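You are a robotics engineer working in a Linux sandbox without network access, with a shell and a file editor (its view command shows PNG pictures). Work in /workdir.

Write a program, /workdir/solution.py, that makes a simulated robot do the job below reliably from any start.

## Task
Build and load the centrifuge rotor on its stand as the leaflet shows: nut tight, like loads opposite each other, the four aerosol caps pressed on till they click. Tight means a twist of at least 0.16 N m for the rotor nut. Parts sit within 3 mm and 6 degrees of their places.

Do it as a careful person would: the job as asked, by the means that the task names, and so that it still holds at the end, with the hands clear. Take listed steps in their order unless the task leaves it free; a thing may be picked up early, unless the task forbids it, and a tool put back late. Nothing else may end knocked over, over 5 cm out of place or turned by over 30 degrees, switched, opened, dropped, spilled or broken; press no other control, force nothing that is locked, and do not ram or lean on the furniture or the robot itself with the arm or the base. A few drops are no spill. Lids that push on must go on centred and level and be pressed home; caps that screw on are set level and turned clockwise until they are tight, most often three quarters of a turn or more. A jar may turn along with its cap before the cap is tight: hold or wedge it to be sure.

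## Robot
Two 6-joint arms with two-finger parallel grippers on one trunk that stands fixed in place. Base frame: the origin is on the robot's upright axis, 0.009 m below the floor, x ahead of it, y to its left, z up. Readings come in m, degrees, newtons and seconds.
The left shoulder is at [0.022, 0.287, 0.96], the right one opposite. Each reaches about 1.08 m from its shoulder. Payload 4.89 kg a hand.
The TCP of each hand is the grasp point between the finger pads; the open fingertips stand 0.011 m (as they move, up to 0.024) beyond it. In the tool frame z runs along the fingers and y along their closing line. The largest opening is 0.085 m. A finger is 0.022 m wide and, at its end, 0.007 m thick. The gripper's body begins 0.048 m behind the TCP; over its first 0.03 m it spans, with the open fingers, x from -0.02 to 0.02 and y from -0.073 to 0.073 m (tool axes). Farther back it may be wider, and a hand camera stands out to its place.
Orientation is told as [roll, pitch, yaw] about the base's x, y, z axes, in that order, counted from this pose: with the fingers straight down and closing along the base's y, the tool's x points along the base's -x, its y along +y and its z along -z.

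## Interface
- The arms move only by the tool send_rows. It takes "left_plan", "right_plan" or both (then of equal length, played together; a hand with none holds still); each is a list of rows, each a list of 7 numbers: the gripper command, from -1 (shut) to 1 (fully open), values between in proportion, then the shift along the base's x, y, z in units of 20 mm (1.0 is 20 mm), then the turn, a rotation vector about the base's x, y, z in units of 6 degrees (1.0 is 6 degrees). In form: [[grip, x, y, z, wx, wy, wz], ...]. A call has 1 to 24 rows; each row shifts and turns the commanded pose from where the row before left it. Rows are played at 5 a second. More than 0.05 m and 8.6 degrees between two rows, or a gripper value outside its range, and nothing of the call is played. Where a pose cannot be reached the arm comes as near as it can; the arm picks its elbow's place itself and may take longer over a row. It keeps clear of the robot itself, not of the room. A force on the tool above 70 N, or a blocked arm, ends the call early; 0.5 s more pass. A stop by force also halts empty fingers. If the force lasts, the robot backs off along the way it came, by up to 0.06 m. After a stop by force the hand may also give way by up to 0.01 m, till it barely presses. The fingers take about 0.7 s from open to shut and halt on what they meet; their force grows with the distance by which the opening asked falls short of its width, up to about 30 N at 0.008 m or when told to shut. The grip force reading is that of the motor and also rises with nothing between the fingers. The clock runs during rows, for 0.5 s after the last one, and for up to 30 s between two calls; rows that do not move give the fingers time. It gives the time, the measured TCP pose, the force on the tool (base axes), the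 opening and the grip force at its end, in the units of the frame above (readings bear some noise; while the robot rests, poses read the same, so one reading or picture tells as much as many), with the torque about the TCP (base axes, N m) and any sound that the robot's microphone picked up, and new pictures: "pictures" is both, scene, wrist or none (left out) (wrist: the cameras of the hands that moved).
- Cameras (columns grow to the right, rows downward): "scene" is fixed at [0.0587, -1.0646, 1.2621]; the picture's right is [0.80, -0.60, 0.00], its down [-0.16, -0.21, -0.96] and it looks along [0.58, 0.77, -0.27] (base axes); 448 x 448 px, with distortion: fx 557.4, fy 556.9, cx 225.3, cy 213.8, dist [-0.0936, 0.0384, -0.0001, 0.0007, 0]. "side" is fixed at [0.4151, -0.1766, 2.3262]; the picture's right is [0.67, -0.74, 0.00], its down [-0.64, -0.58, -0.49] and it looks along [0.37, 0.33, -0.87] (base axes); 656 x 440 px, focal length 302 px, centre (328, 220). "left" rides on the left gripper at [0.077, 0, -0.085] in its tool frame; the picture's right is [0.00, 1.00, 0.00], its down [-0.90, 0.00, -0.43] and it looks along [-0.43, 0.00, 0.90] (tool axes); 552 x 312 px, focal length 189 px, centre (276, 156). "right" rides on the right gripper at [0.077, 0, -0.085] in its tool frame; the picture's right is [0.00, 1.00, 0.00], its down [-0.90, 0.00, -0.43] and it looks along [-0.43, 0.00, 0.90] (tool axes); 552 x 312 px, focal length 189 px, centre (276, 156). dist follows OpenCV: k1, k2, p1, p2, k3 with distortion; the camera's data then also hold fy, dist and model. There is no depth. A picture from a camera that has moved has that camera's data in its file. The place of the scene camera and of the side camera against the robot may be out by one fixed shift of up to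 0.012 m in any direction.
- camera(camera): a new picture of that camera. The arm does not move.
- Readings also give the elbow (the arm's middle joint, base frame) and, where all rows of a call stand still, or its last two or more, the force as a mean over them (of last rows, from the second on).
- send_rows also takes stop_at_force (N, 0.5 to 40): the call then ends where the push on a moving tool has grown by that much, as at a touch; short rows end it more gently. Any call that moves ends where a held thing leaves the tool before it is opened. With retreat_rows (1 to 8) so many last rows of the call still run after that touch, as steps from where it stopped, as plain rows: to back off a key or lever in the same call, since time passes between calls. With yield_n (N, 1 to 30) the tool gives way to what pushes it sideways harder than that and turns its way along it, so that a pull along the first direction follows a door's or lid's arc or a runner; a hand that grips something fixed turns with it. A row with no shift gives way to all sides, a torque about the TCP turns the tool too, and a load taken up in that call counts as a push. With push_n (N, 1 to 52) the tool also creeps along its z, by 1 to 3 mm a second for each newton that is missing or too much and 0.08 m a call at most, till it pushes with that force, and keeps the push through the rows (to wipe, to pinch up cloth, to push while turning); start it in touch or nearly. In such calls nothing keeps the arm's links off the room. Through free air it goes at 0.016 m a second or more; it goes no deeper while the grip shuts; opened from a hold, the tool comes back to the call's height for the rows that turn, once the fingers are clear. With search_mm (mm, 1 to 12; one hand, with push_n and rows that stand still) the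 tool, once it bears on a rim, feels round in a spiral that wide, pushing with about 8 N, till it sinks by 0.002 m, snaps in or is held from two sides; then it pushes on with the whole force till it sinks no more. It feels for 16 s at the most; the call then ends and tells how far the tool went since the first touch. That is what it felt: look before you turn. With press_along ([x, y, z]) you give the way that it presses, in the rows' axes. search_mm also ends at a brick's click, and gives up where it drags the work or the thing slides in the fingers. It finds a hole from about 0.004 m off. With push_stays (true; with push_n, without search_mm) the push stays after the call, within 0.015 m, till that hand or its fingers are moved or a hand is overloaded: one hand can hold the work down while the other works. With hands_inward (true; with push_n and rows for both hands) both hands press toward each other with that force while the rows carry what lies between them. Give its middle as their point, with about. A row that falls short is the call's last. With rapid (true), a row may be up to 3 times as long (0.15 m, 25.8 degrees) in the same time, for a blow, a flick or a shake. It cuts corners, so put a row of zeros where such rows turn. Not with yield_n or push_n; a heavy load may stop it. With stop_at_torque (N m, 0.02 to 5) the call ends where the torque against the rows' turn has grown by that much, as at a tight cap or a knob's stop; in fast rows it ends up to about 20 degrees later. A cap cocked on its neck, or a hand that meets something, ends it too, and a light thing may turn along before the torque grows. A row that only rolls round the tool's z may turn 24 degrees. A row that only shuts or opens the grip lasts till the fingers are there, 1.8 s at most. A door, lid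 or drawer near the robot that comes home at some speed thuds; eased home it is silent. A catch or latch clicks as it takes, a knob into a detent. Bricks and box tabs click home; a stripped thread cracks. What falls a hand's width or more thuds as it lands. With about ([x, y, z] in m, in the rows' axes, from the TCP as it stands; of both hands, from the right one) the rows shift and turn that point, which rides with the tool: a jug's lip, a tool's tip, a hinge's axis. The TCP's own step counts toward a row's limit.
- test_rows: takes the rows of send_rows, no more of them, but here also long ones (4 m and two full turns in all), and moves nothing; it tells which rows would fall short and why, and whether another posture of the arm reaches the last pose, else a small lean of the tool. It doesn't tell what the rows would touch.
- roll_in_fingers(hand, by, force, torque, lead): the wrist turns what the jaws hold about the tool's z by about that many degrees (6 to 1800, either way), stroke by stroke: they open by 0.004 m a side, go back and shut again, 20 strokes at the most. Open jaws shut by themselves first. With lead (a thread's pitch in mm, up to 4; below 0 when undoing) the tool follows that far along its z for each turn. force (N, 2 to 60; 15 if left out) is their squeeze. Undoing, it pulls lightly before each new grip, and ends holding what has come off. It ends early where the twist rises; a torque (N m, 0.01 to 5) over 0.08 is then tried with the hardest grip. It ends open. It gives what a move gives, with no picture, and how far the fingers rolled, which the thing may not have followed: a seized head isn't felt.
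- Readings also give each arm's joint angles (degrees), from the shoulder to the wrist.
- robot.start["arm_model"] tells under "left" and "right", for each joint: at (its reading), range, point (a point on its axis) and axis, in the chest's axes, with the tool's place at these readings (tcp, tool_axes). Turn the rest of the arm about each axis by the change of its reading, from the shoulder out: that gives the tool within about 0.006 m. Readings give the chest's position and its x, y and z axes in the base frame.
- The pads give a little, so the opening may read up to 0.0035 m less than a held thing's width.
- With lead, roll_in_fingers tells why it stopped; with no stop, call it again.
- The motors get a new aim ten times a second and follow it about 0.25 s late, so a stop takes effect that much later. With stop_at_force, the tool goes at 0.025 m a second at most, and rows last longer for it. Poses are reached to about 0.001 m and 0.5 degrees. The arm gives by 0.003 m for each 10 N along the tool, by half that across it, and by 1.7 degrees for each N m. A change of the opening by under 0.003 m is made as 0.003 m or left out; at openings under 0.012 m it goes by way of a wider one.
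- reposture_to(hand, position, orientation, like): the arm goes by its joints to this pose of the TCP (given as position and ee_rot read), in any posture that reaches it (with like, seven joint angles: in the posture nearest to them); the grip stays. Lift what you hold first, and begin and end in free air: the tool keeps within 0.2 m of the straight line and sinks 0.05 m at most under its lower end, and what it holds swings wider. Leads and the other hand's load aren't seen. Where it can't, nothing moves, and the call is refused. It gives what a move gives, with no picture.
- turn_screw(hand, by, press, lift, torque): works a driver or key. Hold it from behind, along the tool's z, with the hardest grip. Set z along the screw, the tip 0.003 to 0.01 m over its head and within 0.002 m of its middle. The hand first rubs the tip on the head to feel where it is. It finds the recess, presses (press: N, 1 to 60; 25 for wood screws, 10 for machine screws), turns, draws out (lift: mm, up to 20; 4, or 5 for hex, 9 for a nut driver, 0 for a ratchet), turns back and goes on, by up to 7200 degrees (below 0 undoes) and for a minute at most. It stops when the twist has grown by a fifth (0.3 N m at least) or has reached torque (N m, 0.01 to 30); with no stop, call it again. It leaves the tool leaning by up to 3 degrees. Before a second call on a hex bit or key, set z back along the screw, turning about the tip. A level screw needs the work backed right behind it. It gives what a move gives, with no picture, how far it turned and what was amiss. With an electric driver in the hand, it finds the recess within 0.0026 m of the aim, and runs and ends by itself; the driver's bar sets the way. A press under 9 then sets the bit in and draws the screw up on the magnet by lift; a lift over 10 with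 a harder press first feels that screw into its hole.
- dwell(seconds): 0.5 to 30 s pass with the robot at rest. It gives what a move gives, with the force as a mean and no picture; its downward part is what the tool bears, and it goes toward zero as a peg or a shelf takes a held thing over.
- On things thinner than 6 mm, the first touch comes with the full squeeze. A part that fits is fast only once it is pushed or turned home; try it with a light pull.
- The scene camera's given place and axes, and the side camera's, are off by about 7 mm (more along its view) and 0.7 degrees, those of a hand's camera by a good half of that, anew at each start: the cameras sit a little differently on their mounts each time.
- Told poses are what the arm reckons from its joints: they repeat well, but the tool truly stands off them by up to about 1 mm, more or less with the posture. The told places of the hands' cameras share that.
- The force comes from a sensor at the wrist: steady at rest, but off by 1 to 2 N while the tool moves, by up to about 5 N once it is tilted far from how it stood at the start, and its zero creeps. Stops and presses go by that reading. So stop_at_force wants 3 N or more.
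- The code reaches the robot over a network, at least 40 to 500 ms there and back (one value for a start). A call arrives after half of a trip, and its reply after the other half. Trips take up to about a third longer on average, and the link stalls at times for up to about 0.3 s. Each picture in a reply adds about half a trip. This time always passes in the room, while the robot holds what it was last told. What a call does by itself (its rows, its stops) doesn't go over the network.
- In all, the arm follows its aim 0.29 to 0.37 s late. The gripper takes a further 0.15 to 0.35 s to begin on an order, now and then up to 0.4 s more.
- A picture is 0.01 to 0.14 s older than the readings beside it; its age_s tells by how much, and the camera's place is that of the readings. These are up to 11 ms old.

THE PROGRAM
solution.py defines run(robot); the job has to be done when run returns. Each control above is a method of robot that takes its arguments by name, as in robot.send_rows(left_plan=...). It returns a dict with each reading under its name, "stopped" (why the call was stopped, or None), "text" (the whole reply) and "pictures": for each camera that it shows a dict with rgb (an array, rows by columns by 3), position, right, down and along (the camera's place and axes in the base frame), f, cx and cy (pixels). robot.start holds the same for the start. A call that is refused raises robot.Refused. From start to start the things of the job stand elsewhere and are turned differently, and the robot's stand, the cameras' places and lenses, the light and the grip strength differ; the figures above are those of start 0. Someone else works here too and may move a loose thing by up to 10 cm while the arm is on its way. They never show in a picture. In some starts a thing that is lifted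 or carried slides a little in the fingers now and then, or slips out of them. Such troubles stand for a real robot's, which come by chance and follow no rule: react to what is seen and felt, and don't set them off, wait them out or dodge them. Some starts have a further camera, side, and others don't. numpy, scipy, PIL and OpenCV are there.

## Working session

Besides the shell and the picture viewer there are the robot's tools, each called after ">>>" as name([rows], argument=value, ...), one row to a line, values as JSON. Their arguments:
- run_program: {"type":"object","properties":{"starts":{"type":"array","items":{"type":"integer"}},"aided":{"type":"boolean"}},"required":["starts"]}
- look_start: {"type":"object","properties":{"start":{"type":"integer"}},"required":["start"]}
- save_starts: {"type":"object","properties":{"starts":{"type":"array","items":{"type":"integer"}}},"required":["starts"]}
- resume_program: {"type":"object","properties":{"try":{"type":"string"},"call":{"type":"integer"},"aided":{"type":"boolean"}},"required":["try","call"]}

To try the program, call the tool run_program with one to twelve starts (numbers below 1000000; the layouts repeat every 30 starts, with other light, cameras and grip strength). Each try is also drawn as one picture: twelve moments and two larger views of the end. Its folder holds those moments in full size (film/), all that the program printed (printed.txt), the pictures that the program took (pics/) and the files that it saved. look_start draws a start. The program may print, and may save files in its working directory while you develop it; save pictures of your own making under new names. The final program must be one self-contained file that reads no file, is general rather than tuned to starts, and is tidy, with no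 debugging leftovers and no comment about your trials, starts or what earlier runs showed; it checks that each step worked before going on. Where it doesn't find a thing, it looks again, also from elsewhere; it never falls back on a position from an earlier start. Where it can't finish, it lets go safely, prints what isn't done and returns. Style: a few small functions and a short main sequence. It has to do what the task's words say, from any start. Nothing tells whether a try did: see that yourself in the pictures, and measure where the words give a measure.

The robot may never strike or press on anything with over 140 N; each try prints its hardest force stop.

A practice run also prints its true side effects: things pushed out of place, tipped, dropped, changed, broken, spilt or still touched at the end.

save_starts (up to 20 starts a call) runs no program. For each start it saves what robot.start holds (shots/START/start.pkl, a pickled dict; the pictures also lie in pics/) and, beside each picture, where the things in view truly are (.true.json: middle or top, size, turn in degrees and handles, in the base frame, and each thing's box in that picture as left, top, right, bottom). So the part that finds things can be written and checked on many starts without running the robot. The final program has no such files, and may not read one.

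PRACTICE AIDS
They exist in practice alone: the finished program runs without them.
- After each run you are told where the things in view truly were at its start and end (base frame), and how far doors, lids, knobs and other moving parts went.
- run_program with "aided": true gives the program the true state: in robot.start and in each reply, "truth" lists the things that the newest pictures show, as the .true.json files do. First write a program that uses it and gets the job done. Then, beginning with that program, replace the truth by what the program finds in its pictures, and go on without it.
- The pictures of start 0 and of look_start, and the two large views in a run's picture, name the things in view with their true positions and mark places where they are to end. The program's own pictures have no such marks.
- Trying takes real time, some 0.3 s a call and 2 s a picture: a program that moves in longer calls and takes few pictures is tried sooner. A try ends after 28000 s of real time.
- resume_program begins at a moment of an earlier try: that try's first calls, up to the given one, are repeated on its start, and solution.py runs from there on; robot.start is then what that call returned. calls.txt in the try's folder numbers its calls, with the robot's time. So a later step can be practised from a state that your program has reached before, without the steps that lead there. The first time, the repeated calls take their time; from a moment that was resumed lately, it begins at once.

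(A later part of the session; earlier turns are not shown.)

```bash
cd /workdir/dev && cat src/1_geometry.py src/2_parts.py src/5_arm.py
```

```text
"""Builds and loads a swing-out centrifuge rotor.

The hand cameras find each part by fitting its edge model to their pictures. A small planner picks
hand, grasp and path, and sets a part down in between where one grasp won't do. Places are 4 x 4
poses in the bench frame: the base frame, raised so that the bench top is at z = 0.
"""
from collections import Counter, namedtuple
from contextlib import contextmanager, suppress
from copy import copy
from functools import cached_property, lru_cache
from itertools import chain, product, zip_longest
from operator import itemgetter

import cv2
import numpy as np
from numpy.linalg import inv, norm
from scipy.spatial.transform import Rotation

X, Y, Z = np.eye(3)
MM = 0.001
FIRST = itemgetter(0)


# ---------------------------------------------------------------- geometry

def shift(p):
    T = np.eye(4)
    T[:3, 3] = p
    return T


def nudge(x):
    """Pose from a shift and a rotation vector."""
    T = shift(x[:3])
    T[:3, :3] = cv2.Rodrigues(np.array(x[3:6], float))[0]
    return T


def turn(axis, degrees):
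    return nudge([0, 0, 0, *(axis * np.radians(degrees))])


def gap(A, B):
    """Shift and rotation vector (degrees) that take pose A to pose B."""
    return B[:3, 3] - A[:3, 3], Rotation.from_matrix(B[:3, :3] @ A[:3, :3].T).as_rotvec(degrees=True)


def apply(T, points):
    return points @ T[:3, :3].T + T[:3, 3]


def apply_each(poses, points):
    return points @ poses[:, :3, :3].transpose(0, 2, 1) + poses[:, None, :3, 3]


def unit(v):
    return v / (norm(v, axis=-1, keepdims=True) + 1e-12)


def dot(a, b):
    return (a * b).sum(-1)


def grid(*axes):
    return np.stack(np.meshgrid(*axes, indexing="ij"), -1).reshape(-1, len(axes)).astype(float)


class Prism:
    """Convex prism (given in mm) as edge samples and bounding planes; without a top, a drawn line."""

    def __init__(self, outline, foot, top=None, at=np.eye(4)):
        a = np.c_[outline, np.zeros(len(outline))] * MM
        b, up = np.roll(a, -1, 0), np.tile(Z, (len(a), 1))
        side, low = unit(np.cross(b - a, Z)), foot * MM * Z
        self.solid = top is not None
        edges = [(a + low, b + low, up, up, True)]
        if self.solid:
            high = top * MM * Z
            edges = [(a + low, b + low, side, -up, True), (a + high, b + high, side, up, True),
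                     (a + low, a + high, side, np.roll(side, 1, 0), len(a) < 9)]
            normals = np.r_[side, [Z, -Z]] @ at[:3, :3].T
            self.planes = np.c_[normals, np.r_[dot(side, a), high[2], -low[2]] + normals @ at[:3, 3]]
        rows = [(p + t * (q - p), unit(q - p), m, n, np.full(3, sharp))
                for *ends, sharp in edges for p, q, m, n in zip(*ends)
                for t in np.linspace(0, 1, 2 * int(norm(q - p) / 0.002 + 1) + 1)[1::2]]
        self.samples = np.array(rows)
        self.samples[:, :4] = self.samples[:, :4] @ at[:3, :3].T
        self.samples[:, 0] += at[:3, 3]


def box(size_x, size_y, foot, top=None, x=0.0, y=0.0, **kw):
    corners = np.array([[-1, -1], [1, -1], [1, 1], [-1, 1]])
    return Prism(corners * [size_x / 2, size_y / 2] + [x, y], foot, top, **kw)


def disc(diameter, foot, top=None, y=0.0, **kw):
    n = 4 * round(3 + diameter / 12)
    t = np.arange(n) * 2 * np.pi / n
    radius = diameter / 2 / np.cos(np.pi / n) ** 0.7
    return Prism(radius * np.c_[np.cos(t), np.sin(t)] + [0, y], foot, top, **kw)


class Shape:
    """Union of prisms."""

    def __init__(self, *prisms):
        planes = [p.planes for p in prisms if p.solid]
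        self.planes = np.concatenate(planes).astype(np.float32)
        self.firsts = np.cumsum([0] + [len(p) for p in planes[:-1]])
        samples = np.random.default_rng(0).permutation(np.concatenate([p.samples for p in prisms]))
        p, _, m, n, sharp = samples.transpose(1, 0, 2)
        filled = sum(self.distance(p + 2e-4 * d) < -1e-5 for d in (m + n, m - n, n - m))
        real = np.where(sharp[:, 0] > 0, filled % 2 == 0, filled == 0)
        self.points, self.tangents, self.face_a, self.face_b, sharp = samples[real].transpose(1, 0, 2)
        self.sharp = sharp[:, 0] > 0
        self.centre = (p.min(0) + p.max(0)) / 2
        self.radius = norm(p - self.centre, axis=1).max()

    def heights(self, points):
        return points.astype(np.float32) @ self.planes[:, :3].T - self.planes[:, 3]

    def distance(self, points):
        return np.maximum.reduceat(self.heights(points), self.firsts, -1).min(-1)

    def hides(self, points, eye):
        """For each point, whether the shape lies between it and the eye."""
        ray = unit(points - eye)
        hidden = norm(self.centre - eye - ray * (ray @ (self.centre - eye))[:, None], axis=1) < self.radius
        if hidden.any():
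            a, b = self.heights(points[hidden]) + 2e-4, self.heights(eye) + 2e-4
            t = a / np.where(a == b, 1e-9, a - b)
            enter = np.maximum.reduceat(np.where(a >= b, t, 0), self.firsts, 1)
            leave = np.minimum.reduceat(np.where(a < b, t, 1), self.firsts, 1)
            hidden[hidden] = (enter < leave).any(1)
        return hidden

    def facing(self, eye):
        """Indices of the samples on edges and outlines that are turned to the eye."""
        a, b = dot(eye - self.points, self.face_a) > 0, dot(eye - self.points, self.face_b) > 0
        return np.flatnonzero(np.where(self.sharp, a | b, a ^ b))


# ---------------------------------------------------------------- the parts

class Kind:
    """A sort of part. Its frame has z up through its middle, with the origin at its foot.

    folds: order of its symmetry about z (0: round); paint: half widths and height range (mm) of the
    piece that has its colour; widths: across x and y at its top and, if they differ, lower down;
    depth: how far below its top the fingers reach; entry: how far above its seat it first meets the
    rotor; short: how far above its seat the fingers have to let it go.
    """

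    def __init__(self, name, shape, colour, paint, folds, widths=(), depth=0, entry=0, short=0, foot=0):
        self.name, self.shape, self.colour, self.folds = name, shape, colour, folds
        self.widths, self.depth, self.entry, self.short = np.array(widths) * MM, depth * MM, entry * MM, short * MM
        self.height = 2 * shape.centre[2]
        x, y, low, high = np.array(paint) * MM
        self.paint = grid([-x, 0, x], [-y, 0, y], [low, (low + high) / 2, high])
        self.span = 0.007 + 0.6 * y
        self.upright = shift(foot * MM * Z)

    def resting(self, R):
        """The pose in which it lies on the bench when turned by R, its middle over the origin."""
        middle = apply(R, self.shape.centre)
        return shift([-middle[0], -middle[1], -apply(R, self.shape.points)[:, 2].min()]) @ R

    @cached_property
    def rests(self):
        """The ways it can lie, the usual one first."""
        if self in (STAND, CROSS):
            return [self.upright]
        if self in TUBES:
            return [self.upright, self.resting(turn(Y, 89))]
        a, b = (87, 79) if self is BUCKET else (90, 90)
        flat, edge, over = (self.resting(R) for R in (turn(Y, a), turn(X, b), turn(Y, 180)))
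        return [self.upright, flat, over] if self is NUT else [self.upright, flat, edge, over]


def cross_shape():
    outlines = ([(34.7, 0), (67.5, 0), (67.5, 18.4), (64.7, 22), (34.7, 22)],
                [(67.5, 0), (76.6, 0), (76.6, 11), (67.5, 11)],
                [(76.6, 0), (87.8, 0), (87.8, 22), (79.4, 22), (76.6, 18.4)])
    prongs = [Prism(outline, -3.7, 3.7, at=turn(Z, angle) @ shift(side * MM * Y) @ turn(X, 90))
              for angle, side, outline in product((0, 90, 180, 270), (-31, 31), outlines)]
    return Shape(disc(33.7, 22, 46), disc(8.2, 46), box(69.4, 69.4, 0, 22), *prongs)


def adapter_kind(colour, bore, places):
    shape = Shape(box(28.7, 44.7, 2.7, 83), box(22, 38, 0, 2.7), *(disc(bore, 83, y=y) for y in places))
    return Kind(colour + " adapter", shape, colour, (11, 19, 8, 80), 2, (28.7, 44.7), depth=18, entry=69, short=7.5)


def tube_kind(colour, body, head, neck, length, entry):
    shape = Shape(disc(head, neck, length), disc(body, body / 3, neck), disc(body / 2, 0, body / 3))
    paint = (head / 4, head / 4, neck + 4, length - 3)
    return Kind(colour + " tube", shape, colour, paint, 0, (head, head, body, body), depth=20, entry=entry, foot=4)


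PIVOT = shift(52.3 * MM * Z)
SPINDLE = box(14, 14, 50, 63.2), disc(7.8, 63.2, 109.5)
DRIVE = Kind("drive", Shape(*SPINDLE), "grey", (0, 0, 0, 0), 4)
STAND = Kind("stand", Shape(disc(214.7, 0, 11), disc(200, 11, 13.4), disc(34, 13.4, 50), *SPINDLE),
             "grey", (62, 62, 11, 13), 4)
CROSS = Kind("cross", cross_shape(), "black", (27, 27, 8, 20), 4, (35, 35), depth=20, entry=60)
NUT = Kind("nut", Shape(disc(20, 0, 4), disc(32.5, 4, 20), disc(21.7, 20), disc(8, 20)), "blue", (9, 9, 6, 18), 0,
           (33, 33), depth=16, entry=6)
BUCKET = Kind("bucket", Shape(box(35.3, 51.2, 0, 74), box(30.5, 46.8, 74), box(41.6, 58, 62.5, 66.4),
                              disc(8, -34.8, 34.8, at=PIVOT @ turn(X, 90))),
              "metal", (13, 20, 20, 72), 2, (41.6, 58, 35.3, 51.2), depth=16, entry=58, short=2.5)
YELLOW_ADAPTER, RED_ADAPTER = ADAPTERS = adapter_kind("yellow", 13.9, (-11.5, 11.5)), adapter_kind("red", 17, (0,))
YELLOW_TUBE, RED_TUBE = TUBES = (tube_kind("yellow", 13.3, 15.9, 65.5, 84, 52),
                                 tube_kind("red", 16.4, 19.3, 89.4, 109, 70))
CAP = Kind("cap", Shape(box(42.1, 58, 0, 69)), "clear", (14, 22, 8, 61), 2, (42, 58), depth=28, entry=60)
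RACK = Kind("rack", Shape(box(250, 34, 0, 40)), "grey", (0, 0, 0, 0), 2)
STOCK = {STAND: 1, CROSS: 1, YELLOW_ADAPTER: 2, RED_ADAPTER: 2, RED_TUBE: 2, YELLOW_TUBE: 4, NUT: 1, BUCKET: 4, CAP: 4}


class Part:
    """A thing and where it is; it moves along with its holder, a hand or another part."""

    def __init__(self, kind, T, holder=None):
        self.kind, self.shape, self.holder = kind, kind.shape, holder
        self.T = self.picked_at = T
        self.fast, self.mouth_seen = False, 0

    @property
    def T(self):
        return self.holder.T @ self.local if self.holder else self.local

    @T.setter
    def T(self, T):
        self.local = inv(self.holder.T) @ T if self.holder else T

    @property
    def middle(self):
        return apply(self.T, self.shape.centre)

    @property
    def edges(self):
        return apply(self.T, self.shape.points)

    def distance(self, points):
        return self.shape.distance(apply(inv(self.T), points))

    def pass_to(self, holder):
        T, self.holder = self.T, holder
        self.T = T


def fingertip(opening):
    """How far beyond the TCP the fingers end."""
    return -0.031 + 0.055 * np.sqrt(1 - ((opening / 2 - 0.0052) / 0.057) ** 2)


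@lru_cache(None)
def gripper_shape(opening_mm):
    """What of the gripper may block its camera's view, in the tool frame."""
    tip, half = fingertip(opening_mm * MM) / MM, opening_mm / 2
    finger = [(half, tip - 45), (half + 20, tip - 45), (half + 16, tip - 14), (half + 9, tip + 1), (half, tip + 1)]
    links = [(10, -100), (60, -100), (half + 32, tip - 46), (half + 4, tip - 44), (10, -62)]
    return Shape(box(42, 80, -140, -47), *(Prism(outline, -width, width, at=turn(Z, side) @ turn(X, 90))
                                           for outline, width in ((finger, 12), (links, 20)) for side in (90, -90)))


# ---------------------------------------------------------------- the arms

DOWN = turn(Y, 180)
FINGER_PLAY, WIDE = 0.011, 0.085
USUAL_BENCH_HEIGHT = 0.74  # where the calibration starts from
UPPER_ARM, FOREARM, WRIST_ASIDE, WRIST_LINK, HAND = 0.425, 0.392, 0.134, 0.1, 0.242
LOWEST, HIGHEST = np.array([-80, -40, 14, -50, 22, -170]), np.array([80, 100, 150, 260, 158, 170])


class Trouble(Exception):
    """A step didn't work."""


def bearing(force):
    """The options with which a move bears straight down with this force."""
    return {"push_n": float(np.clip(force, 1, 52)), "press_along": [0, 0, -1]}


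class Arm:
    def __init__(self, robot, name):
        self.robot, self.name = robot, name
        self.mirror = np.array([1, 1 if name == "left" else -1, 1])
        self.foot = np.add(robot.start["arm_model"][name]["point"][0], robot.start["chest position"])
        self.mount, self.origin, self.casts = np.eye(4), USUAL_BENCH_HEIGHT * Z, []
        self.heard, self.gripped = "", 0
        self.read(robot.start)
        self.aim, self.arrivals, self.wanted = self.told, 1, self.opening

    def read(self, reply):
        self.stopped, self.heard = reply["stopped"], self.heard + reply.get("heard", "")
        self.opening, self.squeeze = reply[self.name + "_opening"], reply[self.name + "_grasp_force"]
        self.force, self.moment = np.array(reply[self.name + "_force"]), np.array(reply[self.name + "_moment"])
        self.told = shift(reply[self.name + "_position"])
        self.told[:3, :3] = Rotation.from_euler("xyz", reply[self.name + "_ee_rot"], degrees=True).as_matrix()
        self.told = self.told @ DOWN

    @property
    def T(self):
        return shift(-self.origin) @ self.told

    @property
    def shoulder(self):
        return self.foot - self.origin

    def joints(self, poses):
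        """Joint angles for tool poses, elbow up."""
        x, z = poses[:, :3, 0] * self.mirror, poses[:, :3, 2] * self.mirror
        wrist = (poses[:, :3, 3] - self.shoulder) * self.mirror - HAND * z
        aside = np.arcsin(np.minimum(WRIST_ASIDE / norm(wrist[:, :2], axis=1), 1))
        heading = np.arctan2(wrist[:, 1], wrist[:, 0]) + aside
        out = np.c_[np.cos(heading), np.sin(heading), 0 * heading]
        across = np.cross(Z, out)
        link = unit(np.cross(z, across))
        far, high = dot(wrist - WRIST_LINK * link, out), (wrist - WRIST_LINK * link)[:, 2]
        stretch = (far ** 2 + high ** 2 - UPPER_ARM ** 2 - FOREARM ** 2) / (2 * UPPER_ARM * FOREARM)
        elbow, yaw = np.arccos(np.clip([stretch, -dot(z, across)], -1, 1))
        lean = np.arctan2(far, high) - np.arctan2(FOREARM * np.sin(elbow), UPPER_ARM + FOREARM * np.cos(elbow))
        pitch = lean + elbow + np.arctan2(link[:, 2], dot(link, out))
        roll = np.arctan2(dot(np.cross(link, x), z), -dot(link, x))
        return np.degrees(np.c_[-heading, lean, elbow, pitch, yaw, roll])

    def reaches(self, poses):
        q = self.joints(np.reshape(poses, (-1, 4, 4)))
        return ((q > LOWEST) & (q < HIGHEST)).all(1)

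    def links(self, q):
        """Tool poses for joint angles, and for each some points along the wrist and forearm."""
        swing, lean, elbow, pitch, yaw, roll = np.radians(q).T[..., None]
        out, across = np.cos(swing) * X - np.sin(swing) * Y, np.sin(swing) * X + np.cos(swing) * Y

        def towards(angle):
            return np.sin(angle) * out + np.cos(angle) * Z

        link, forearm = towards(lean + elbow - pitch + np.pi / 2), towards(lean + elbow)
        corner = UPPER_ARM * towards(lean) + FOREARM * forearm - WRIST_ASIDE * across
        z = -np.cos(yaw) * across + np.sin(yaw) * np.cross(across, link)
        x = -np.cos(roll) * link + np.sin(roll) * np.cross(z, link)
        points = [corner + d * link for d in (-0.025, 0.04)] + [corner + d * across for d in (0.06, 0.15)]
        points += [corner + 0.127 * across - d * forearm for d in (0, 0.07, 0.14, 0.21)]
        poses = np.tile(np.eye(4), (len(q), 1, 1))
        x, z = x * self.mirror, z * self.mirror
        tcp = (corner + WRIST_LINK * link) * self.mirror + HAND * z + self.shoulder
        poses[:, :3] = np.stack([x, np.cross(z, x), z, tcp], 2)
        return poses, np.stack(points, 1) * self.mirror + self.shoulder

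    def send(self, steps, **options):
        """Plays steps (shift, turn in degrees) and keeps track of the commanded pose. True if all were played."""
        grip = min(1, self.wanted / 0.0425 - 1)
        rows = [[float(v) for v in (grip, *(move / 0.02), *(spin / 6))] for move, spin in steps]
        try:
            self.read(self.robot.send_rows(**{self.name + "_plan": rows}, **options))
        except self.robot.Refused as refusal:
            raise Trouble(f"a move was refused: {refusal}") from refusal
        for move, spin in steps:
            self.move_aim(move, spin)
        move, spin = gap(self.aim, self.told)
        astray = self.stopped or "push_n" in options or norm(move) > 0.003
        self.arrivals = 0 if astray else min(self.arrivals + 1, 5)
        self.move_aim(move / max(self.arrivals, 1), spin / max(self.arrivals, 1))
        if self.opening < 0.7 * self.gripped or self.gripped and "left the tool" in (self.stopped or ""):
            self.gripped = 0
            raise Trouble("the part slipped out of the fingers")
        return not self.stopped

    def move_aim(self, move, spin):
        place = self.aim[:3, 3]
        self.aim = nudge([*(place + move), *np.radians(spin)]) @ shift(-place) @ self.aim

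    def follow(self, poses, pace=0.04, **options):
        """Goes through the poses in straight lines. False if something stopped the arm."""
        steps, last = [], shift(-self.origin) @ self.aim
        for pose in poses:
            move, spin = gap(last, pose)
            count = int(max(norm(move) / pace, norm(spin) / 8.4)) + 1
            steps, last = steps + count * [(move / count, spin / count)], pose
        return all(self.send(steps[i:i + 24], **options) for i in range(0, len(steps), 24))

    def stay(self, rows=1, **options):
        return self.send(rows * [(np.zeros(3), np.zeros(3))], **options)

    def push(self, force, rows=3, **options):
        self.stay(rows, **bearing(force), **options)

    def grip(self, width, more=0):
        self.wanted = 0
        self.stay()
        if not -0.0045 < self.opening - width < 0.0045 + more:
            raise Trouble("the fingers didn't close on the part")
        self.gripped = width

    def let_go(self):
        self.gripped, self.wanted = 0, max(self.opening, 0.005) + FINGER_PLAY
        self.stay()

    def look(self):
        reply = self.robot.camera(camera=self.name)
        self.heard += reply.get("heard", "")
        return View(self, reply["pictures"][self.name])
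```

```bash
cd /workdir/dev && cat src/6_plan.py src/7_bench.py
```

```text
# ---------------------------------------------------------------- planning

HOVER, PADS = 0.085, 0.012 * Z
STRAIGHT, SKEWS, WIDER_PER_DEGREE = (0,), (0, 14, -14, 28, -28), 0.0007
Grasp = namedtuple("Grasp", "T width tilt cost")
Move = namedtuple("Move", "cost arm part grasp start skew goal final")


def raised(T, height):
    return shift(height * Z) @ T


@lru_cache(None)
def hand_balls(opening):
    """Centres (tool frame) and radii of balls that enclose the hand, with a margin."""
    tip, half = fingertip(opening) / MM, opening / 2 / MM
    one_side = [(grid([-11, -4, 4, 11], [half, half + 7.5], tip - np.array([0, 6, 12, 20, 30])), 0.8),
                (grid([-7, 7], [half + 10], tip - np.array([22, 32])), 6),
                (grid([-12, 0, 12], [half + 7, half + 18], [tip - 45]), 10),
                (grid([-12, 12], [half / 2 + 10, half / 2 + 26, half / 2 + 39], [tip / 2 - 52]), 12),
                (grid([-15, 15], np.arange(6, 70, 12), [-53]), 7),
                (grid([-11, 11], [8, 25, 42, 58], [-66, -80]), 12)]
    body = [(grid([0], [0], [-108, -140, -175]), 44), (grid([0], [0], [-215, -262]), 56),
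            (grid([82], [0], [-96]), 27), (grid([-42], [0], [-96]), 24)]
    groups = body + one_side + [(centres * [1, -1, 1], radius) for centres, radius in one_side]
    return np.concatenate([c for c, _ in groups]) * MM, np.concatenate([np.full(len(c), r) for c, r in groups]) * MM


def room_around(centres, radii, things):
    """For rows of balls, how far (up to 3 cm) each row stays from the bench and the things."""
    room = np.minimum(centres[..., 2] - radii, 0.03)
    for thing in things:
        offset = centres - thing.middle
        near = dot(offset, offset) < (thing.shape.radius + radii + 0.03) ** 2
        if near.any():
            distance = thing.distance(centres[near]) - np.broadcast_to(radii, near.shape)[near]
            room[near] = np.minimum(room[near], distance)
    return room.min(1)


def clearance(arm, poses, opening, things, held=None):
    """For each tool pose, how clear arm, hand and load are; -1 where out of reach."""
    q, room = arm.joints(poses), np.full(len(poses), -1.0)
    centres, radii = hand_balls(round(opening, 4))
    if held:
        load = apply(held.local, held.shape.points[:120])
        centres, radii = np.r_[centres, load], np.r_[radii, np.zeros(len(load))]
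    reached = np.flatnonzero(arm.reaches(poses))
    for i in (reached[k:k + 100] for k in range(0, len(reached), 100)):
        wrist = arm.links(q[i])[1]
        room[i] = room_around(np.concatenate([apply_each(poses[i], centres), wrist], 1),
                              np.r_[radii, np.full(wrist.shape[1], 0.06)], things)
    return room


def top_grasps(kind, yaws, depth):
    """Tool poses in the part's frame that reach so deep below its top, with every lean about the closing line."""
    for yaw, tilt in product(yaws, range(-70, 71, 10)):
        width, lean = kind.widths[int(yaw == 0)], turn(Y, -tilt)
        frame = shift((kind.height - depth + 0.011 * abs(lean[0]).sum()) * Z) @ turn(Z, yaw)
        yield Grasp(frame @ lean @ DOWN @ shift((0.011 - fingertip(width)) * Z), width, tilt, 0)


def tip_grasps(kind, yaws):
    """The same with the fingertips, from all round: at its top, middle and foot, and end to end."""
    levels = [(kind.height - 0.009, kind.widths), *((share * kind.height, kind.widths[-2:]) for share in (0.42, 0.13))]
    holds = [(shift(height * Z) @ turn(Z, yaw), widths[int(yaw == 0)]) for height, widths in levels for yaw in yaws]
    holds.append((shift(kind.shape.centre) @ turn(X, 90), kind.height))
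    for (frame, width), tilt in product(holds, range(-160, 181, 20)):
        cos, sin = np.cos(np.radians(tilt)), np.sin(np.radians(tilt))
        inset = min(0.007, (kind.widths.min() / 2 - 0.0015) / (abs(cos) + abs(sin)))
        contact = [np.sign(round(cos * sin, 3)) * (inset - 0.011), 0, fingertip(width) - inset]
        yield Grasp(frame @ turn(Y, -tilt) @ DOWN @ inv(shift(contact)), width, tilt, 0.5)


@lru_cache(None)
def grasps(kind):
    """Those grasps in which nothing but the pads touches the part."""
    def fits(grasp):
        pads = grid(np.linspace(-0.012, 0.012, 9), np.array([-0.5, 0.5]) * (grasp.width + 0.002),
                    fingertip(grasp.width) - np.arange(-0.001, 0.04, 0.003))
        centres, radii = hand_balls(grasp.width + 0.003)
        return (grasp.width < 0.075 and kind.shape.distance(apply(grasp.T, pads)).min() > 0
                and (kind.shape.distance(apply(grasp.T, centres)) > radii - 0.003).all())

    yaws = range(0, 90, 15) if kind is CROSS else (0, 90) if kind.folds else (0,)
    return [*top_grasps(kind, yaws, kind.depth), *(() if kind is CROSS else filter(fits, tip_grasps(kind, yaws)))]


def symmetries(kind):
    return np.array([turn(Z, angle) for angle in range(0, 360, 360 // (kind.folds or 24))])


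def spun(poses, point, degrees):
    """The poses after a turn about the upright through a point that is given in their own frame."""
    moved = poses @ shift(point)
    moved[..., :3, :3] = turn(Z, degrees)[:3, :3] @ moved[..., :3, :3]
    return moved @ shift(-point)


def hold_costs(arms, kind, every, poses, things, skew=0, hover=HOVER):
    """For each pose of a part, arm and grasp: how awkward it is, and under which of the part's symmetries."""
    tools = np.array(poses)[:, None, None] @ symmetries(kind) @ np.array([g.T for g in every])[:, None]
    tools, play = spun(tools, PADS, skew), FINGER_PLAY + WIDER_PER_DEGREE * abs(skew)
    widths, surcharges = np.array([(g.width, g.cost) for g in every]).T[..., None]
    lean, sideways = np.degrees(np.arccos(np.clip(-tools[..., 2, 2], -1, 1))), abs(tools[..., 2, 1])
    fair = (lean < 62) & (sideways < (0.75 if kind.folds else 0.3)) & (widths + play < WIDE + 0.006)
    costs = np.full((len(arms), *lean.shape), np.inf)
    for (cost, arm), width in product(zip(costs, arms), {g.width for g in every}):
        able, room = fair & (widths == width), np.ones(lean.shape)
        able[able] = arm.reaches(raised(tools[able], hover))
        for rise, opening in ((0, width + play), (0, width), (0.035, width + play)):
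            room[able] = np.minimum(room[able], clearance(arm, raised(tools[able], rise), min(opening, WIDE), things))
            able &= room > 0
        q = arm.joints(tools[able])
        strain = (lean[able] / 50) ** 2 + (q[:, 5] / 170) ** 6 + (16 / q[:, 2]) ** 2 + abs(q[:, 5]) / 600
        cost[able] = strain + 0.001 / (room[able] + 0.001)
    costs += surcharges + sideways
    return costs.min(3).transpose(1, 0, 2), costs.argmin(3).transpose(1, 0, 2)


def pick_costs(arms, part, things, skews):
    """As hold_costs for a part where it is, with the skew between it and the closing fingers."""
    every = grasps(part.kind)
    costs, turns = zip(*(hold_costs(arms, part.kind, every, [part.T], things, skew, 0.05) for skew in skews))
    costs = np.concatenate(costs) + np.sqrt(np.abs(skews))[:, None, None]
    return costs.min(0), np.choose(costs.argmin(0), np.concatenate(turns)), np.take(skews, costs.argmin(0))


def can_pick(bench, part, things, skews=SKEWS):
    return np.isfinite(pick_costs(bench.arms, part, [t for t in things if t is not part], skews)[0]).any()


def free_spots(bench, kind, things):
    """Roomy places among those the parts came from, handy for one arm, the other, and both."""
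    cells = grid(BENCH_X[::3], BENCH_Y[::3], [0.01])
    cells = cells[[cv2.pointPolygonTest(bench.area, (x, y), True) > 0.01 for x, y, _ in cells]]
    room = np.min([t.distance(cells) for t in things], 0)
    fits = room > kind.shape.radius + 0.008
    cells, room = cells[fits], np.minimum(room[fits], 0.11)
    stretch = [np.maximum(norm((cells - arm.shoulder)[:, :2], axis=1) - 0.78, 0) for arm in bench.arms]
    aside = 0.1 * norm(cells - bench.stand.middle, axis=1)
    best = {np.argmax(room - s - aside) for s in (*stretch, sum(stretch))} if len(cells) else ()
    return [cells[i] * [1, 1, 0] for i in best]


def resting_places(bench, kind, things):
    """Poses in which a part can be set down for a while."""
    return [shift(spot) @ turn(Z, yaw) @ rest for spot in free_spots(bench, kind, things)
            for rest in kind.rests[int(kind in TUBES):]
            for yaw in range(0, 360 if abs(rest[2, 2]) < 0.5 else 360 // (kind.folds or 360), 30)]


def plan_move(bench, part, goals, stops=(), skews=STRAIGHT):
    """The first move that gets a part to one of the goals, a low one if it can: straight there, or to a stop."""
    kind, things, poses = part.kind, bench.others(part), [*goals, *stops]
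    if part.holder:
        arms, every = [part.holder], [Grasp(inv(part.local), part.holder.opening, 0, 0)]
        first = first_turns = skews = np.zeros((1, 1), int)
    else:
        arms, every = bench.arms, grasps(kind)
        first, first_turns, skews = pick_costs(arms, part, things, skews)
    costs, turns = hold_costs(arms, kind, every, poses, things)
    flat = costs.reshape(len(poses), -1)
    legs = np.array([(row + flat).min(1) for row in flat]) + 3
    onward = np.r_[[400 * (goal[2, 3] - goals[0][2, 3]) for goal in goals], np.full(len(stops), np.inf)]
    for _ in range(3):
        onward = np.minimum(onward, (legs + onward).min(1))
    total = 3 + first + costs + onward[:, None, None]
    stop, a, g = np.unravel_index(total.argmin(), total.shape)
    start, end = part.T @ symmetries(kind)[first_turns[a, g]], poses[stop] @ symmetries(kind)[turns[stop, a, g]]
    return Move(total.min(), arms[a], part, every[g], start, skews[a, g], end, stop < len(goals))


def best_move(bench, parts, seat):
    """The first move that gets one of the parts into the seat, without a stop unless that is awkward."""
    goals = [raised(seat.T, seat.kind.short + more) for more in ((0, 0.007) if seat.kind.short else (0,))]
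    moves = [plan_move(bench, part, goals) for part in parts]
    if min(move.cost for move in moves) > 7:
        moves = [plan_move(bench, part, goals, resting_places(bench, part.kind, bench.others(part))) for part in parts]
    move = min(moves, key=FIRST)
    if np.isinf(move.cost):
        raise Trouble(f"no grasp gets a {seat.kind.name} to its place")
    note("plan", move.part.kind.name, move.cost, move.arm.name, (round(move.grasp[1] * 1000), move.grasp[2], int(move.skew)), move.start[:3, 3], move.goal[:3, 3], move.final)  #DEV
    return move


def lifted(arm, T, height):
    """The pose raised to a height, and drawn in as far as the arm needs to reach it."""
    inward = unit((arm.shoulder - T[:3, 3]) * [1, 1, 0])
    tries = np.array([shift(d * inward) @ raised(T, max(height - T[2, 3], 0)) for d in np.arange(0, 0.2, 0.004)])
    return tries[arm.reaches(tries).argmax()]


def sweep(arm, A, B):
    """Poses from A to B with the joints turning evenly, one for each row."""
    qa, qb = arm.joints(np.array([A, B]))
    fine = arm.links(np.linspace(qa, qb, 9))[0]
    size = max(max(norm(move) / 0.038, norm(spin) / 8) for move, spin in map(gap, fine, fine[1:]))
    return arm.links(np.linspace(qa, qb, int(np.ceil(8 * size - 0.02)) + 1))[0][1:]


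def route(arm, start, goal, opening, things, held=None):
    """The lowest way from start to goal that keeps well clear of the things."""
    def climb(T, height):
        return [lifted(arm, T, h) for h in (*np.arange(T[2, 3], height, 0.07), height)]

    start, end = lifted(arm, start, 0), lifted(arm, goal, 0)
    if not arm.reaches([start, end]).all():
        raise Trouble("a pose is out of reach")
    ends = clearance(arm, np.array([start, end]), opening, things, held)
    best, shortfall = None, 0.012
    for height in np.arange(min(start[2, 3], end[2, 3]), 0.42, 0.03):
        corners = climb(start, height) + climb(end, height)[::-1]
        if arm.reaches(corners).all():
            way = np.concatenate([[start]] + [sweep(arm, A, B) for A, B in zip(corners, corners[1:])])
            q = arm.joints(way)
            dense = arm.links(np.concatenate([q[:-1] + t * np.diff(q, axis=0) for t in (0.33, 0.67)] + [q]))[0]
            wanted = np.min([room + 0.15 * norm(dense[:, :3, 3] - T[:3, 3], axis=1) - 0.002
                             for room, T in zip(ends, (start, end))] + [np.full(len(dense), 0.018)], 0)
            room = clearance(arm, dense, opening, things, held)
            missing = (wanted - room).max() if room.min() > min(0, ends.min() - 0.001) else np.inf
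            if missing < shortfall:
                best, shortfall = [*way[1:-1], goal], missing
            if shortfall <= 0:
                break
    if best is None:
        raise Trouble("there is no clear way for the arm")
    return best


def camera_pose(point, distance, elevation, azimuth, row=110):
    """The tool pose from which its camera sees the point in the given row of the picture."""
    slant = 25.5 + np.degrees(np.arctan((row - 156) / 189))
    sight = shift(point) @ turn(Z, azimuth) @ turn(Y, elevation - 90) @ shift(distance * Z)
    return sight @ turn(Y, slant) @ DOWN @ shift([-0.077, 0, 0.085])


# ---------------------------------------------------------------- keeping track of the bench

# x, y (mirrored for the right hand), distance, elevation and azimuth of the looks over the bench
SURVEY = [(0.72, 0.35, 0.36, 88, 0), (0.80, 0.25, 0.32, 62, 70), (0.95, 0.38, 0.36, 60, 0),
          (0.92, 0.22, 0.36, 55, -50), (0.80, 0.18, 0.32, 80, -110), (0.95, 0.08, 0.36, 58, -20),
          (0.72, 0.05, 0.34, 88, -15)]
SECOND_SURVEY = [(0.70, 0.50, 0.32, 85, 10), (0.86, 0.50, 0.32, 72, 10), (1.06, 0.52, 0.36, 52, 5),
                 (1.05, 0.28, 0.36, 52, -10), (1.0, 0.04, 0.36, 52, -22), (0.82, 0.1, 0.33, 75, -15),
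                 (0.68, 0.22, 0.32, 85, -10)]


class Bench:
    """The arms and all that is known about the things on the bench."""

    def __init__(self, robot):
        self.arms = [Arm(robot, "left"), Arm(robot, "right")]
        self.things, self.stand, self.area = [], None, None
        self.upset, self.last_seen = [], {}

    def others(self, *parts):
        return [t for t in self.things if t not in parts]

    def forget(self, part):
        self.things, self.last_seen[part.kind] = self.others(part), part.middle
        self.upset.append(part.middle)

    @contextmanager
    def doubting(self, part):
        """Has the part looked for anew if what is tried on it doesn't work."""
        try:
            yield
        except Trouble:
            self.forget(part)
            raise

    def missing(self):
        return Counter(STOCK) - Counter(t.kind for t in self.things)

    def has_room_for(self, part):
        """Whether a part could be there: near where the parts were laid out, and not inside another."""
        inner = apply(part.T, part.kind.paint)
        near = self.area is None or cv2.pointPolygonTest(self.area, part.middle[:2], True) > -0.12
        return near and all(t.kind is RACK or np.mean(t.distance(inner) < 0) < 0.2 for t in self.things)

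    def loose(self, kind=None):
        return [t for t in self.things if t.holder is None and t.kind.depth and kind in (None, t.kind)]

    def carried_by(self, holder):
        return [p for t in self.things if t.holder is holder for p in (t, *self.carried_by(t))]

    def load_of(self, arm):
        """The opening that the hand needs room for, the things to keep clear of and the part in the hand."""
        held = next(iter(self.carried_by(arm)), None)
        return max(arm.opening, arm.wanted), self.others(held), held


def travel(bench, arm, goal, first=()):
    """Takes the hand, by way of the first poses, over everything to the goal; the other hand makes room."""
    for other in bench.arms:
        if other is not arm:
            park(bench, other)
    fly(bench, arm, goal, first)


def fly(bench, arm, goal, first=()):
    way = route(arm, first[-1] if first else arm.T, goal, *bench.load_of(arm))
    if not arm.follow([*first, *way]):
        raise Trouble(f"the {arm.name} arm was stopped on its way: {arm.stopped}")


def park(bench, arm):
    home = shift(np.array([0.48, 0.52, 0.33]) * arm.mirror) @ DOWN
    if norm(gap(arm.T, home)[0]) > 0.01:
        fly(bench, arm, home)


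def peek(bench, arm, poses, first=()):
    """A picture from one of the poses, or from as little above them as is clear."""
    tries = np.array([lifted(arm, T, T[2, 3] + rise) for rise in np.arange(0, 0.16, 0.01) for T in poses])
    travel(bench, arm, tries[(clearance(arm, tries, *bench.load_of(arm)) > 0.008).argmax()], first)
    return arm.look()


def look_around(bench, arm, looks):
    arm.wanted = WIDE
    return [peek(bench, arm, [camera_pose([x, y, 0.02] * arm.mirror, distance, elevation, azimuth * arm.mirror[1])])
            for x, y, distance, elevation, azimuth in looks]


def look_at(bench, point, distance, elevation, aside=0):
    """A picture of the point by the nearer hand, from as close to the given direction as it can get."""
    arm = min(bench.arms, key=lambda a: norm(point - a.shoulder) + 0.2 * norm(point - a.T[:3, 3]))
    dx, dy, _ = point - arm.shoulder
    changes = sorted(product((0, 0.03, 0.06, 0.1, 0.15, 0.25), (0, 10, -10, -20, -30), (0, 20, -20, 40, -40)),
                     key=lambda c: c[0] / 0.003 + abs(c[1]) + abs(c[2]) / 2)
    poses = np.array([camera_pose(point, distance + d, elevation + e, np.degrees(np.arctan2(dy, dx)) + aside + a, 95)
                      for d, e, a in changes])
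    clear = clearance(arm, poses, WIDE, bench.things) > 0.015
    if not clear.any():
        raise Trouble("no hand can get a look at a place")
    arm.wanted = WIDE
    travel(bench, arm, poses[clear.argmax()])
    return arm.look()


def reconsider(bench, views, part):
    """Changes the part's pose if the views show it more clearly lying another way."""
    kind, things = part.kind, bench.others(part)
    rivals = [match_at(views, kind, turned_poses(kind, rest, part.middle), things) for rest in kind.rests]
    score, rival = max(rivals, key=FIRST)
    note("rivals", kind.name, float(presence(views, part, things)), *[float(s) for s, _ in rivals])  #DEV
    if score > max(presence(views, part, things) + 0.04, FOUND):
        part.T, part.mouth_seen = rival.T, 0


def find(bench, views, kind, tries, anyhow):
    """Adds the missing parts of this kind that the views show."""
    def accept(least):
        for score, part in sorted(matches, key=FIRST, reverse=True):
            if score > least and kind in bench.missing() and bench.has_room_for(part):
                if not anyhow or score * credibility(views, part) > least:
                    bench.things.append(part)
                    found.append(part)
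                    if anyhow: note("found", kind.name, float(score), float(credibility(views, part)), part.middle, part.T[2, :3])  #DEV

    def worth_trying(spot):
        return spot is not None and kind in bench.missing() and all(part.distance(spot) > 0.005 for part in found)

    def likeliest_spots(heights):
        spots = colour_spots(views, kind, rests[:2][-1], tries, bench.things, heights)
        remoteness = [norm((spot - bench.last_seen.get(kind, spot))[:2]) + 0.02 * i for i, spot in enumerate(spots)]
        return [spots[i] for i in np.argsort(remoteness)[:3]]

    found, matches = [], []
    rests = kind.rests[:2 + anyhow if kind is CAP else 1 + 3 * anyhow]
    for spots in zip_longest(*(colour_spots(views, kind, rest, tries, bench.things) for rest in rests)):
        matches += [match_at(views, kind, turned_poses(kind, rest, spot), bench.things)
                    for rest, spot in zip(rests, spots) if worth_trying(spot)]
        accept(SURE)
    if anyhow and kind in bench.missing() and kind.depth:
        for spot in chain(*zip_longest(*map(likeliest_spots, np.arange(0, 0.11, 0.012).reshape(2, -1)))):
            if worth_trying(spot):
                matches.append(match_tumbled(views, kind, spot, bench.things))
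                score, part = matches[-1]
                if 0.25 < score < SURE:
                    matches.append(match_tumbled(views, kind, apply(part.T, kind.paint.mean(0)), bench.things))
                note("tumbled", kind.name, spot, float(matches[-1][0]), matches[-1][1].middle)  #DEV
                accept(SURE)
    accept(FOUND + 0.06 * anyhow)
    for part in found if anyhow else ():
        reconsider(bench, views, part)


def take_stock(bench, views, anyhow=False):
    """Adds the missing parts that the views show, lying as they are laid out or anyhow."""
    for tries in (12,) if anyhow else (8, 20):
        for kind in bench.missing():
            find(bench, views, kind, tries, anyhow)
    weigh_mouths(bench, views)


def weigh_mouths(bench, views):
    """Adds up what the views show of the open ends of caps and adapters. Gives those that are still in doubt."""
    doubtful = [part for part in bench.loose() if part.kind in (CAP, *ADAPTERS) and part.mouth_seen < 0.7]
    for part in doubtful:
        evidence = part.mouth_seen + sum(mouth_evidence(view, part, bench.things) for view in views)
        part.mouth_seen = abs(evidence)
        if views and part.mouth_seen < 1.5: note("mouth", part.kind.name, part.middle, float(evidence))  #DEV
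        if evidence < 0:
            flip(part)
    return [part for part in doubtful if part.mouth_seen < 0.7]


def find_mouths(bench):
    """Looks along each cap and adapter till it is plain which end is open."""
    for part in weigh_mouths(bench, []):
        for aside in sorted(range(-70, 71, 35), key=lambda a: -abs(turn(Z, a)[:, 0] @ part.T[:, 2])):
            if part in weigh_mouths(bench, []):
                weigh_mouths(bench, [look_at(bench, part.middle, 0.2, 50, aside)])


def first_stock(bench, views):
    """Calibrates the cameras on the plainest parts, finds the parts and calibrates again on them."""
    plain = (STAND, CROSS, *ADAPTERS)
    marks = [rough_matches(views, kind, turned_poses(kind, kind.upright, spot))[0] for kind in plain
             for spot in colour_spots(views, kind, kind.upright, STOCK[kind])]
    for reaches in ((14, 14), (8, 4, 3), (3, 2)):
        calibrate(bench.arms, views, marks, reaches)
    for view in views:
        del view.unblocked
    bench.things = []
    take_stock(bench, views)
    quality = calibrate(bench.arms, views, [t for t in bench.things if t.kind in plain], (3, 2, 1.5))
    note("calibrated", quality, *[x for a in bench.arms for x in (a.mount[:3, 3], a.origin)], [k.name for k in bench.missing()])  #DEV
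    return quality > SURE


def seek(bench):
    """Looks all over the bench for the missing parts."""
    for looks, arm in product((SECOND_SURVEY, SURVEY), bench.arms):
        if bench.missing():
            take_stock(bench, look_around(bench, arm, looks), anyhow=True)
    find_mouths(bench)


def rack_under(tubes):
    feet = np.array([tube.T[:3, 3] for tube in tubes]) * [1, 1, 0]
    dx, dy, _ = np.linalg.svd(feet - feet.mean(0))[2][0]
    return Part(RACK, shift(feet.mean(0)) @ turn(Z, np.degrees(np.arctan2(dy, dx))))


def survey(bench):
    """Finds the stand and the parts."""
    for looks in (SURVEY, SECOND_SURVEY):
        if first_stock(bench, [view for arm in bench.arms for view in look_around(bench, arm, looks)]):
            break
    seek(bench)
    if STAND in bench.missing() or sum(bench.missing().values()) > 2:
        raise Trouble("not found: " + ", ".join(kind.name for kind in bench.missing()))
    bench.stand = next(t for t in bench.things if t.kind is STAND)
    bench.area = cv2.convexHull(np.array([t.middle[:2] for t in bench.things], np.float32))
    bench.things.append(rack_under([t for t in bench.things if t.kind in TUBES and t.T[2, 2] > 0.9]))
    find_drive(bench)


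def find_drive(bench):
    """Reads from close by how the square drive on the stand is turned."""
    stand = bench.stand
    views = [look_at(bench, stand.middle, 0.14, 45, aside) for aside in (30, -30)]
    refine(stand, outlines(views, [stand], bench.things, most=1500), stand.T, (0.002, 0.002, 0, 0, 0, 0))
    drives = [Part(DRIVE, stand.T @ turn(Z, yaw)) for yaw in range(0, 90, 3)]
    for drive in drives:
        refine(drive, outlines(views, [drive]), drive.T, (3e-4, 3e-4, 3e-4, 0, 0, 0.1), (2, 1.5, 1.5))
    votes = sum(np.exp(support(outlines(views, [drive])) / 0.06) * complex(*drive.T[:2, 0]) ** 4 for drive in drives)
    stand.T = shift(stand.T[:3, 3]) @ turn(Z, np.angle(votes, deg=True) / 4)
    snap("drive", views, [stand], stand.T[:3, 3], np.degrees(np.arctan2(stand.T[1, 0], stand.T[0, 0])) % 90)  #DEV


def check_bench(bench, views):
    """Follows up or forgets the loose parts that the views should show well but don't. True if none is gone."""
    before = bench.loose()
    for part in before:
        plain = [o.view for o in outlines(views, [part], bench.things) if o.share > 0.7 and o.weight > 9]
        there = presence(plain, part, bench.things) if plain else 1
        if there < FOUND:
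            poses = [spun(part.T, part.shape.centre, angle) for angle in range(-30, 31, 5)]
            score, seen = match_at(plain, part.kind, poses, bench.others(part))
            snap("doubt", plain[:1], [part, seen], part.kind.name, there, score, part.middle, seen.middle)  #DEV
            if score > max(there + 0.2, 0.5):
                part.T = seen.T
            elif there < 0.25 and (score < 0.3 or norm(seen.middle - part.middle) > 0.005):
                bench.forget(part)
    return bench.loose() == before
```

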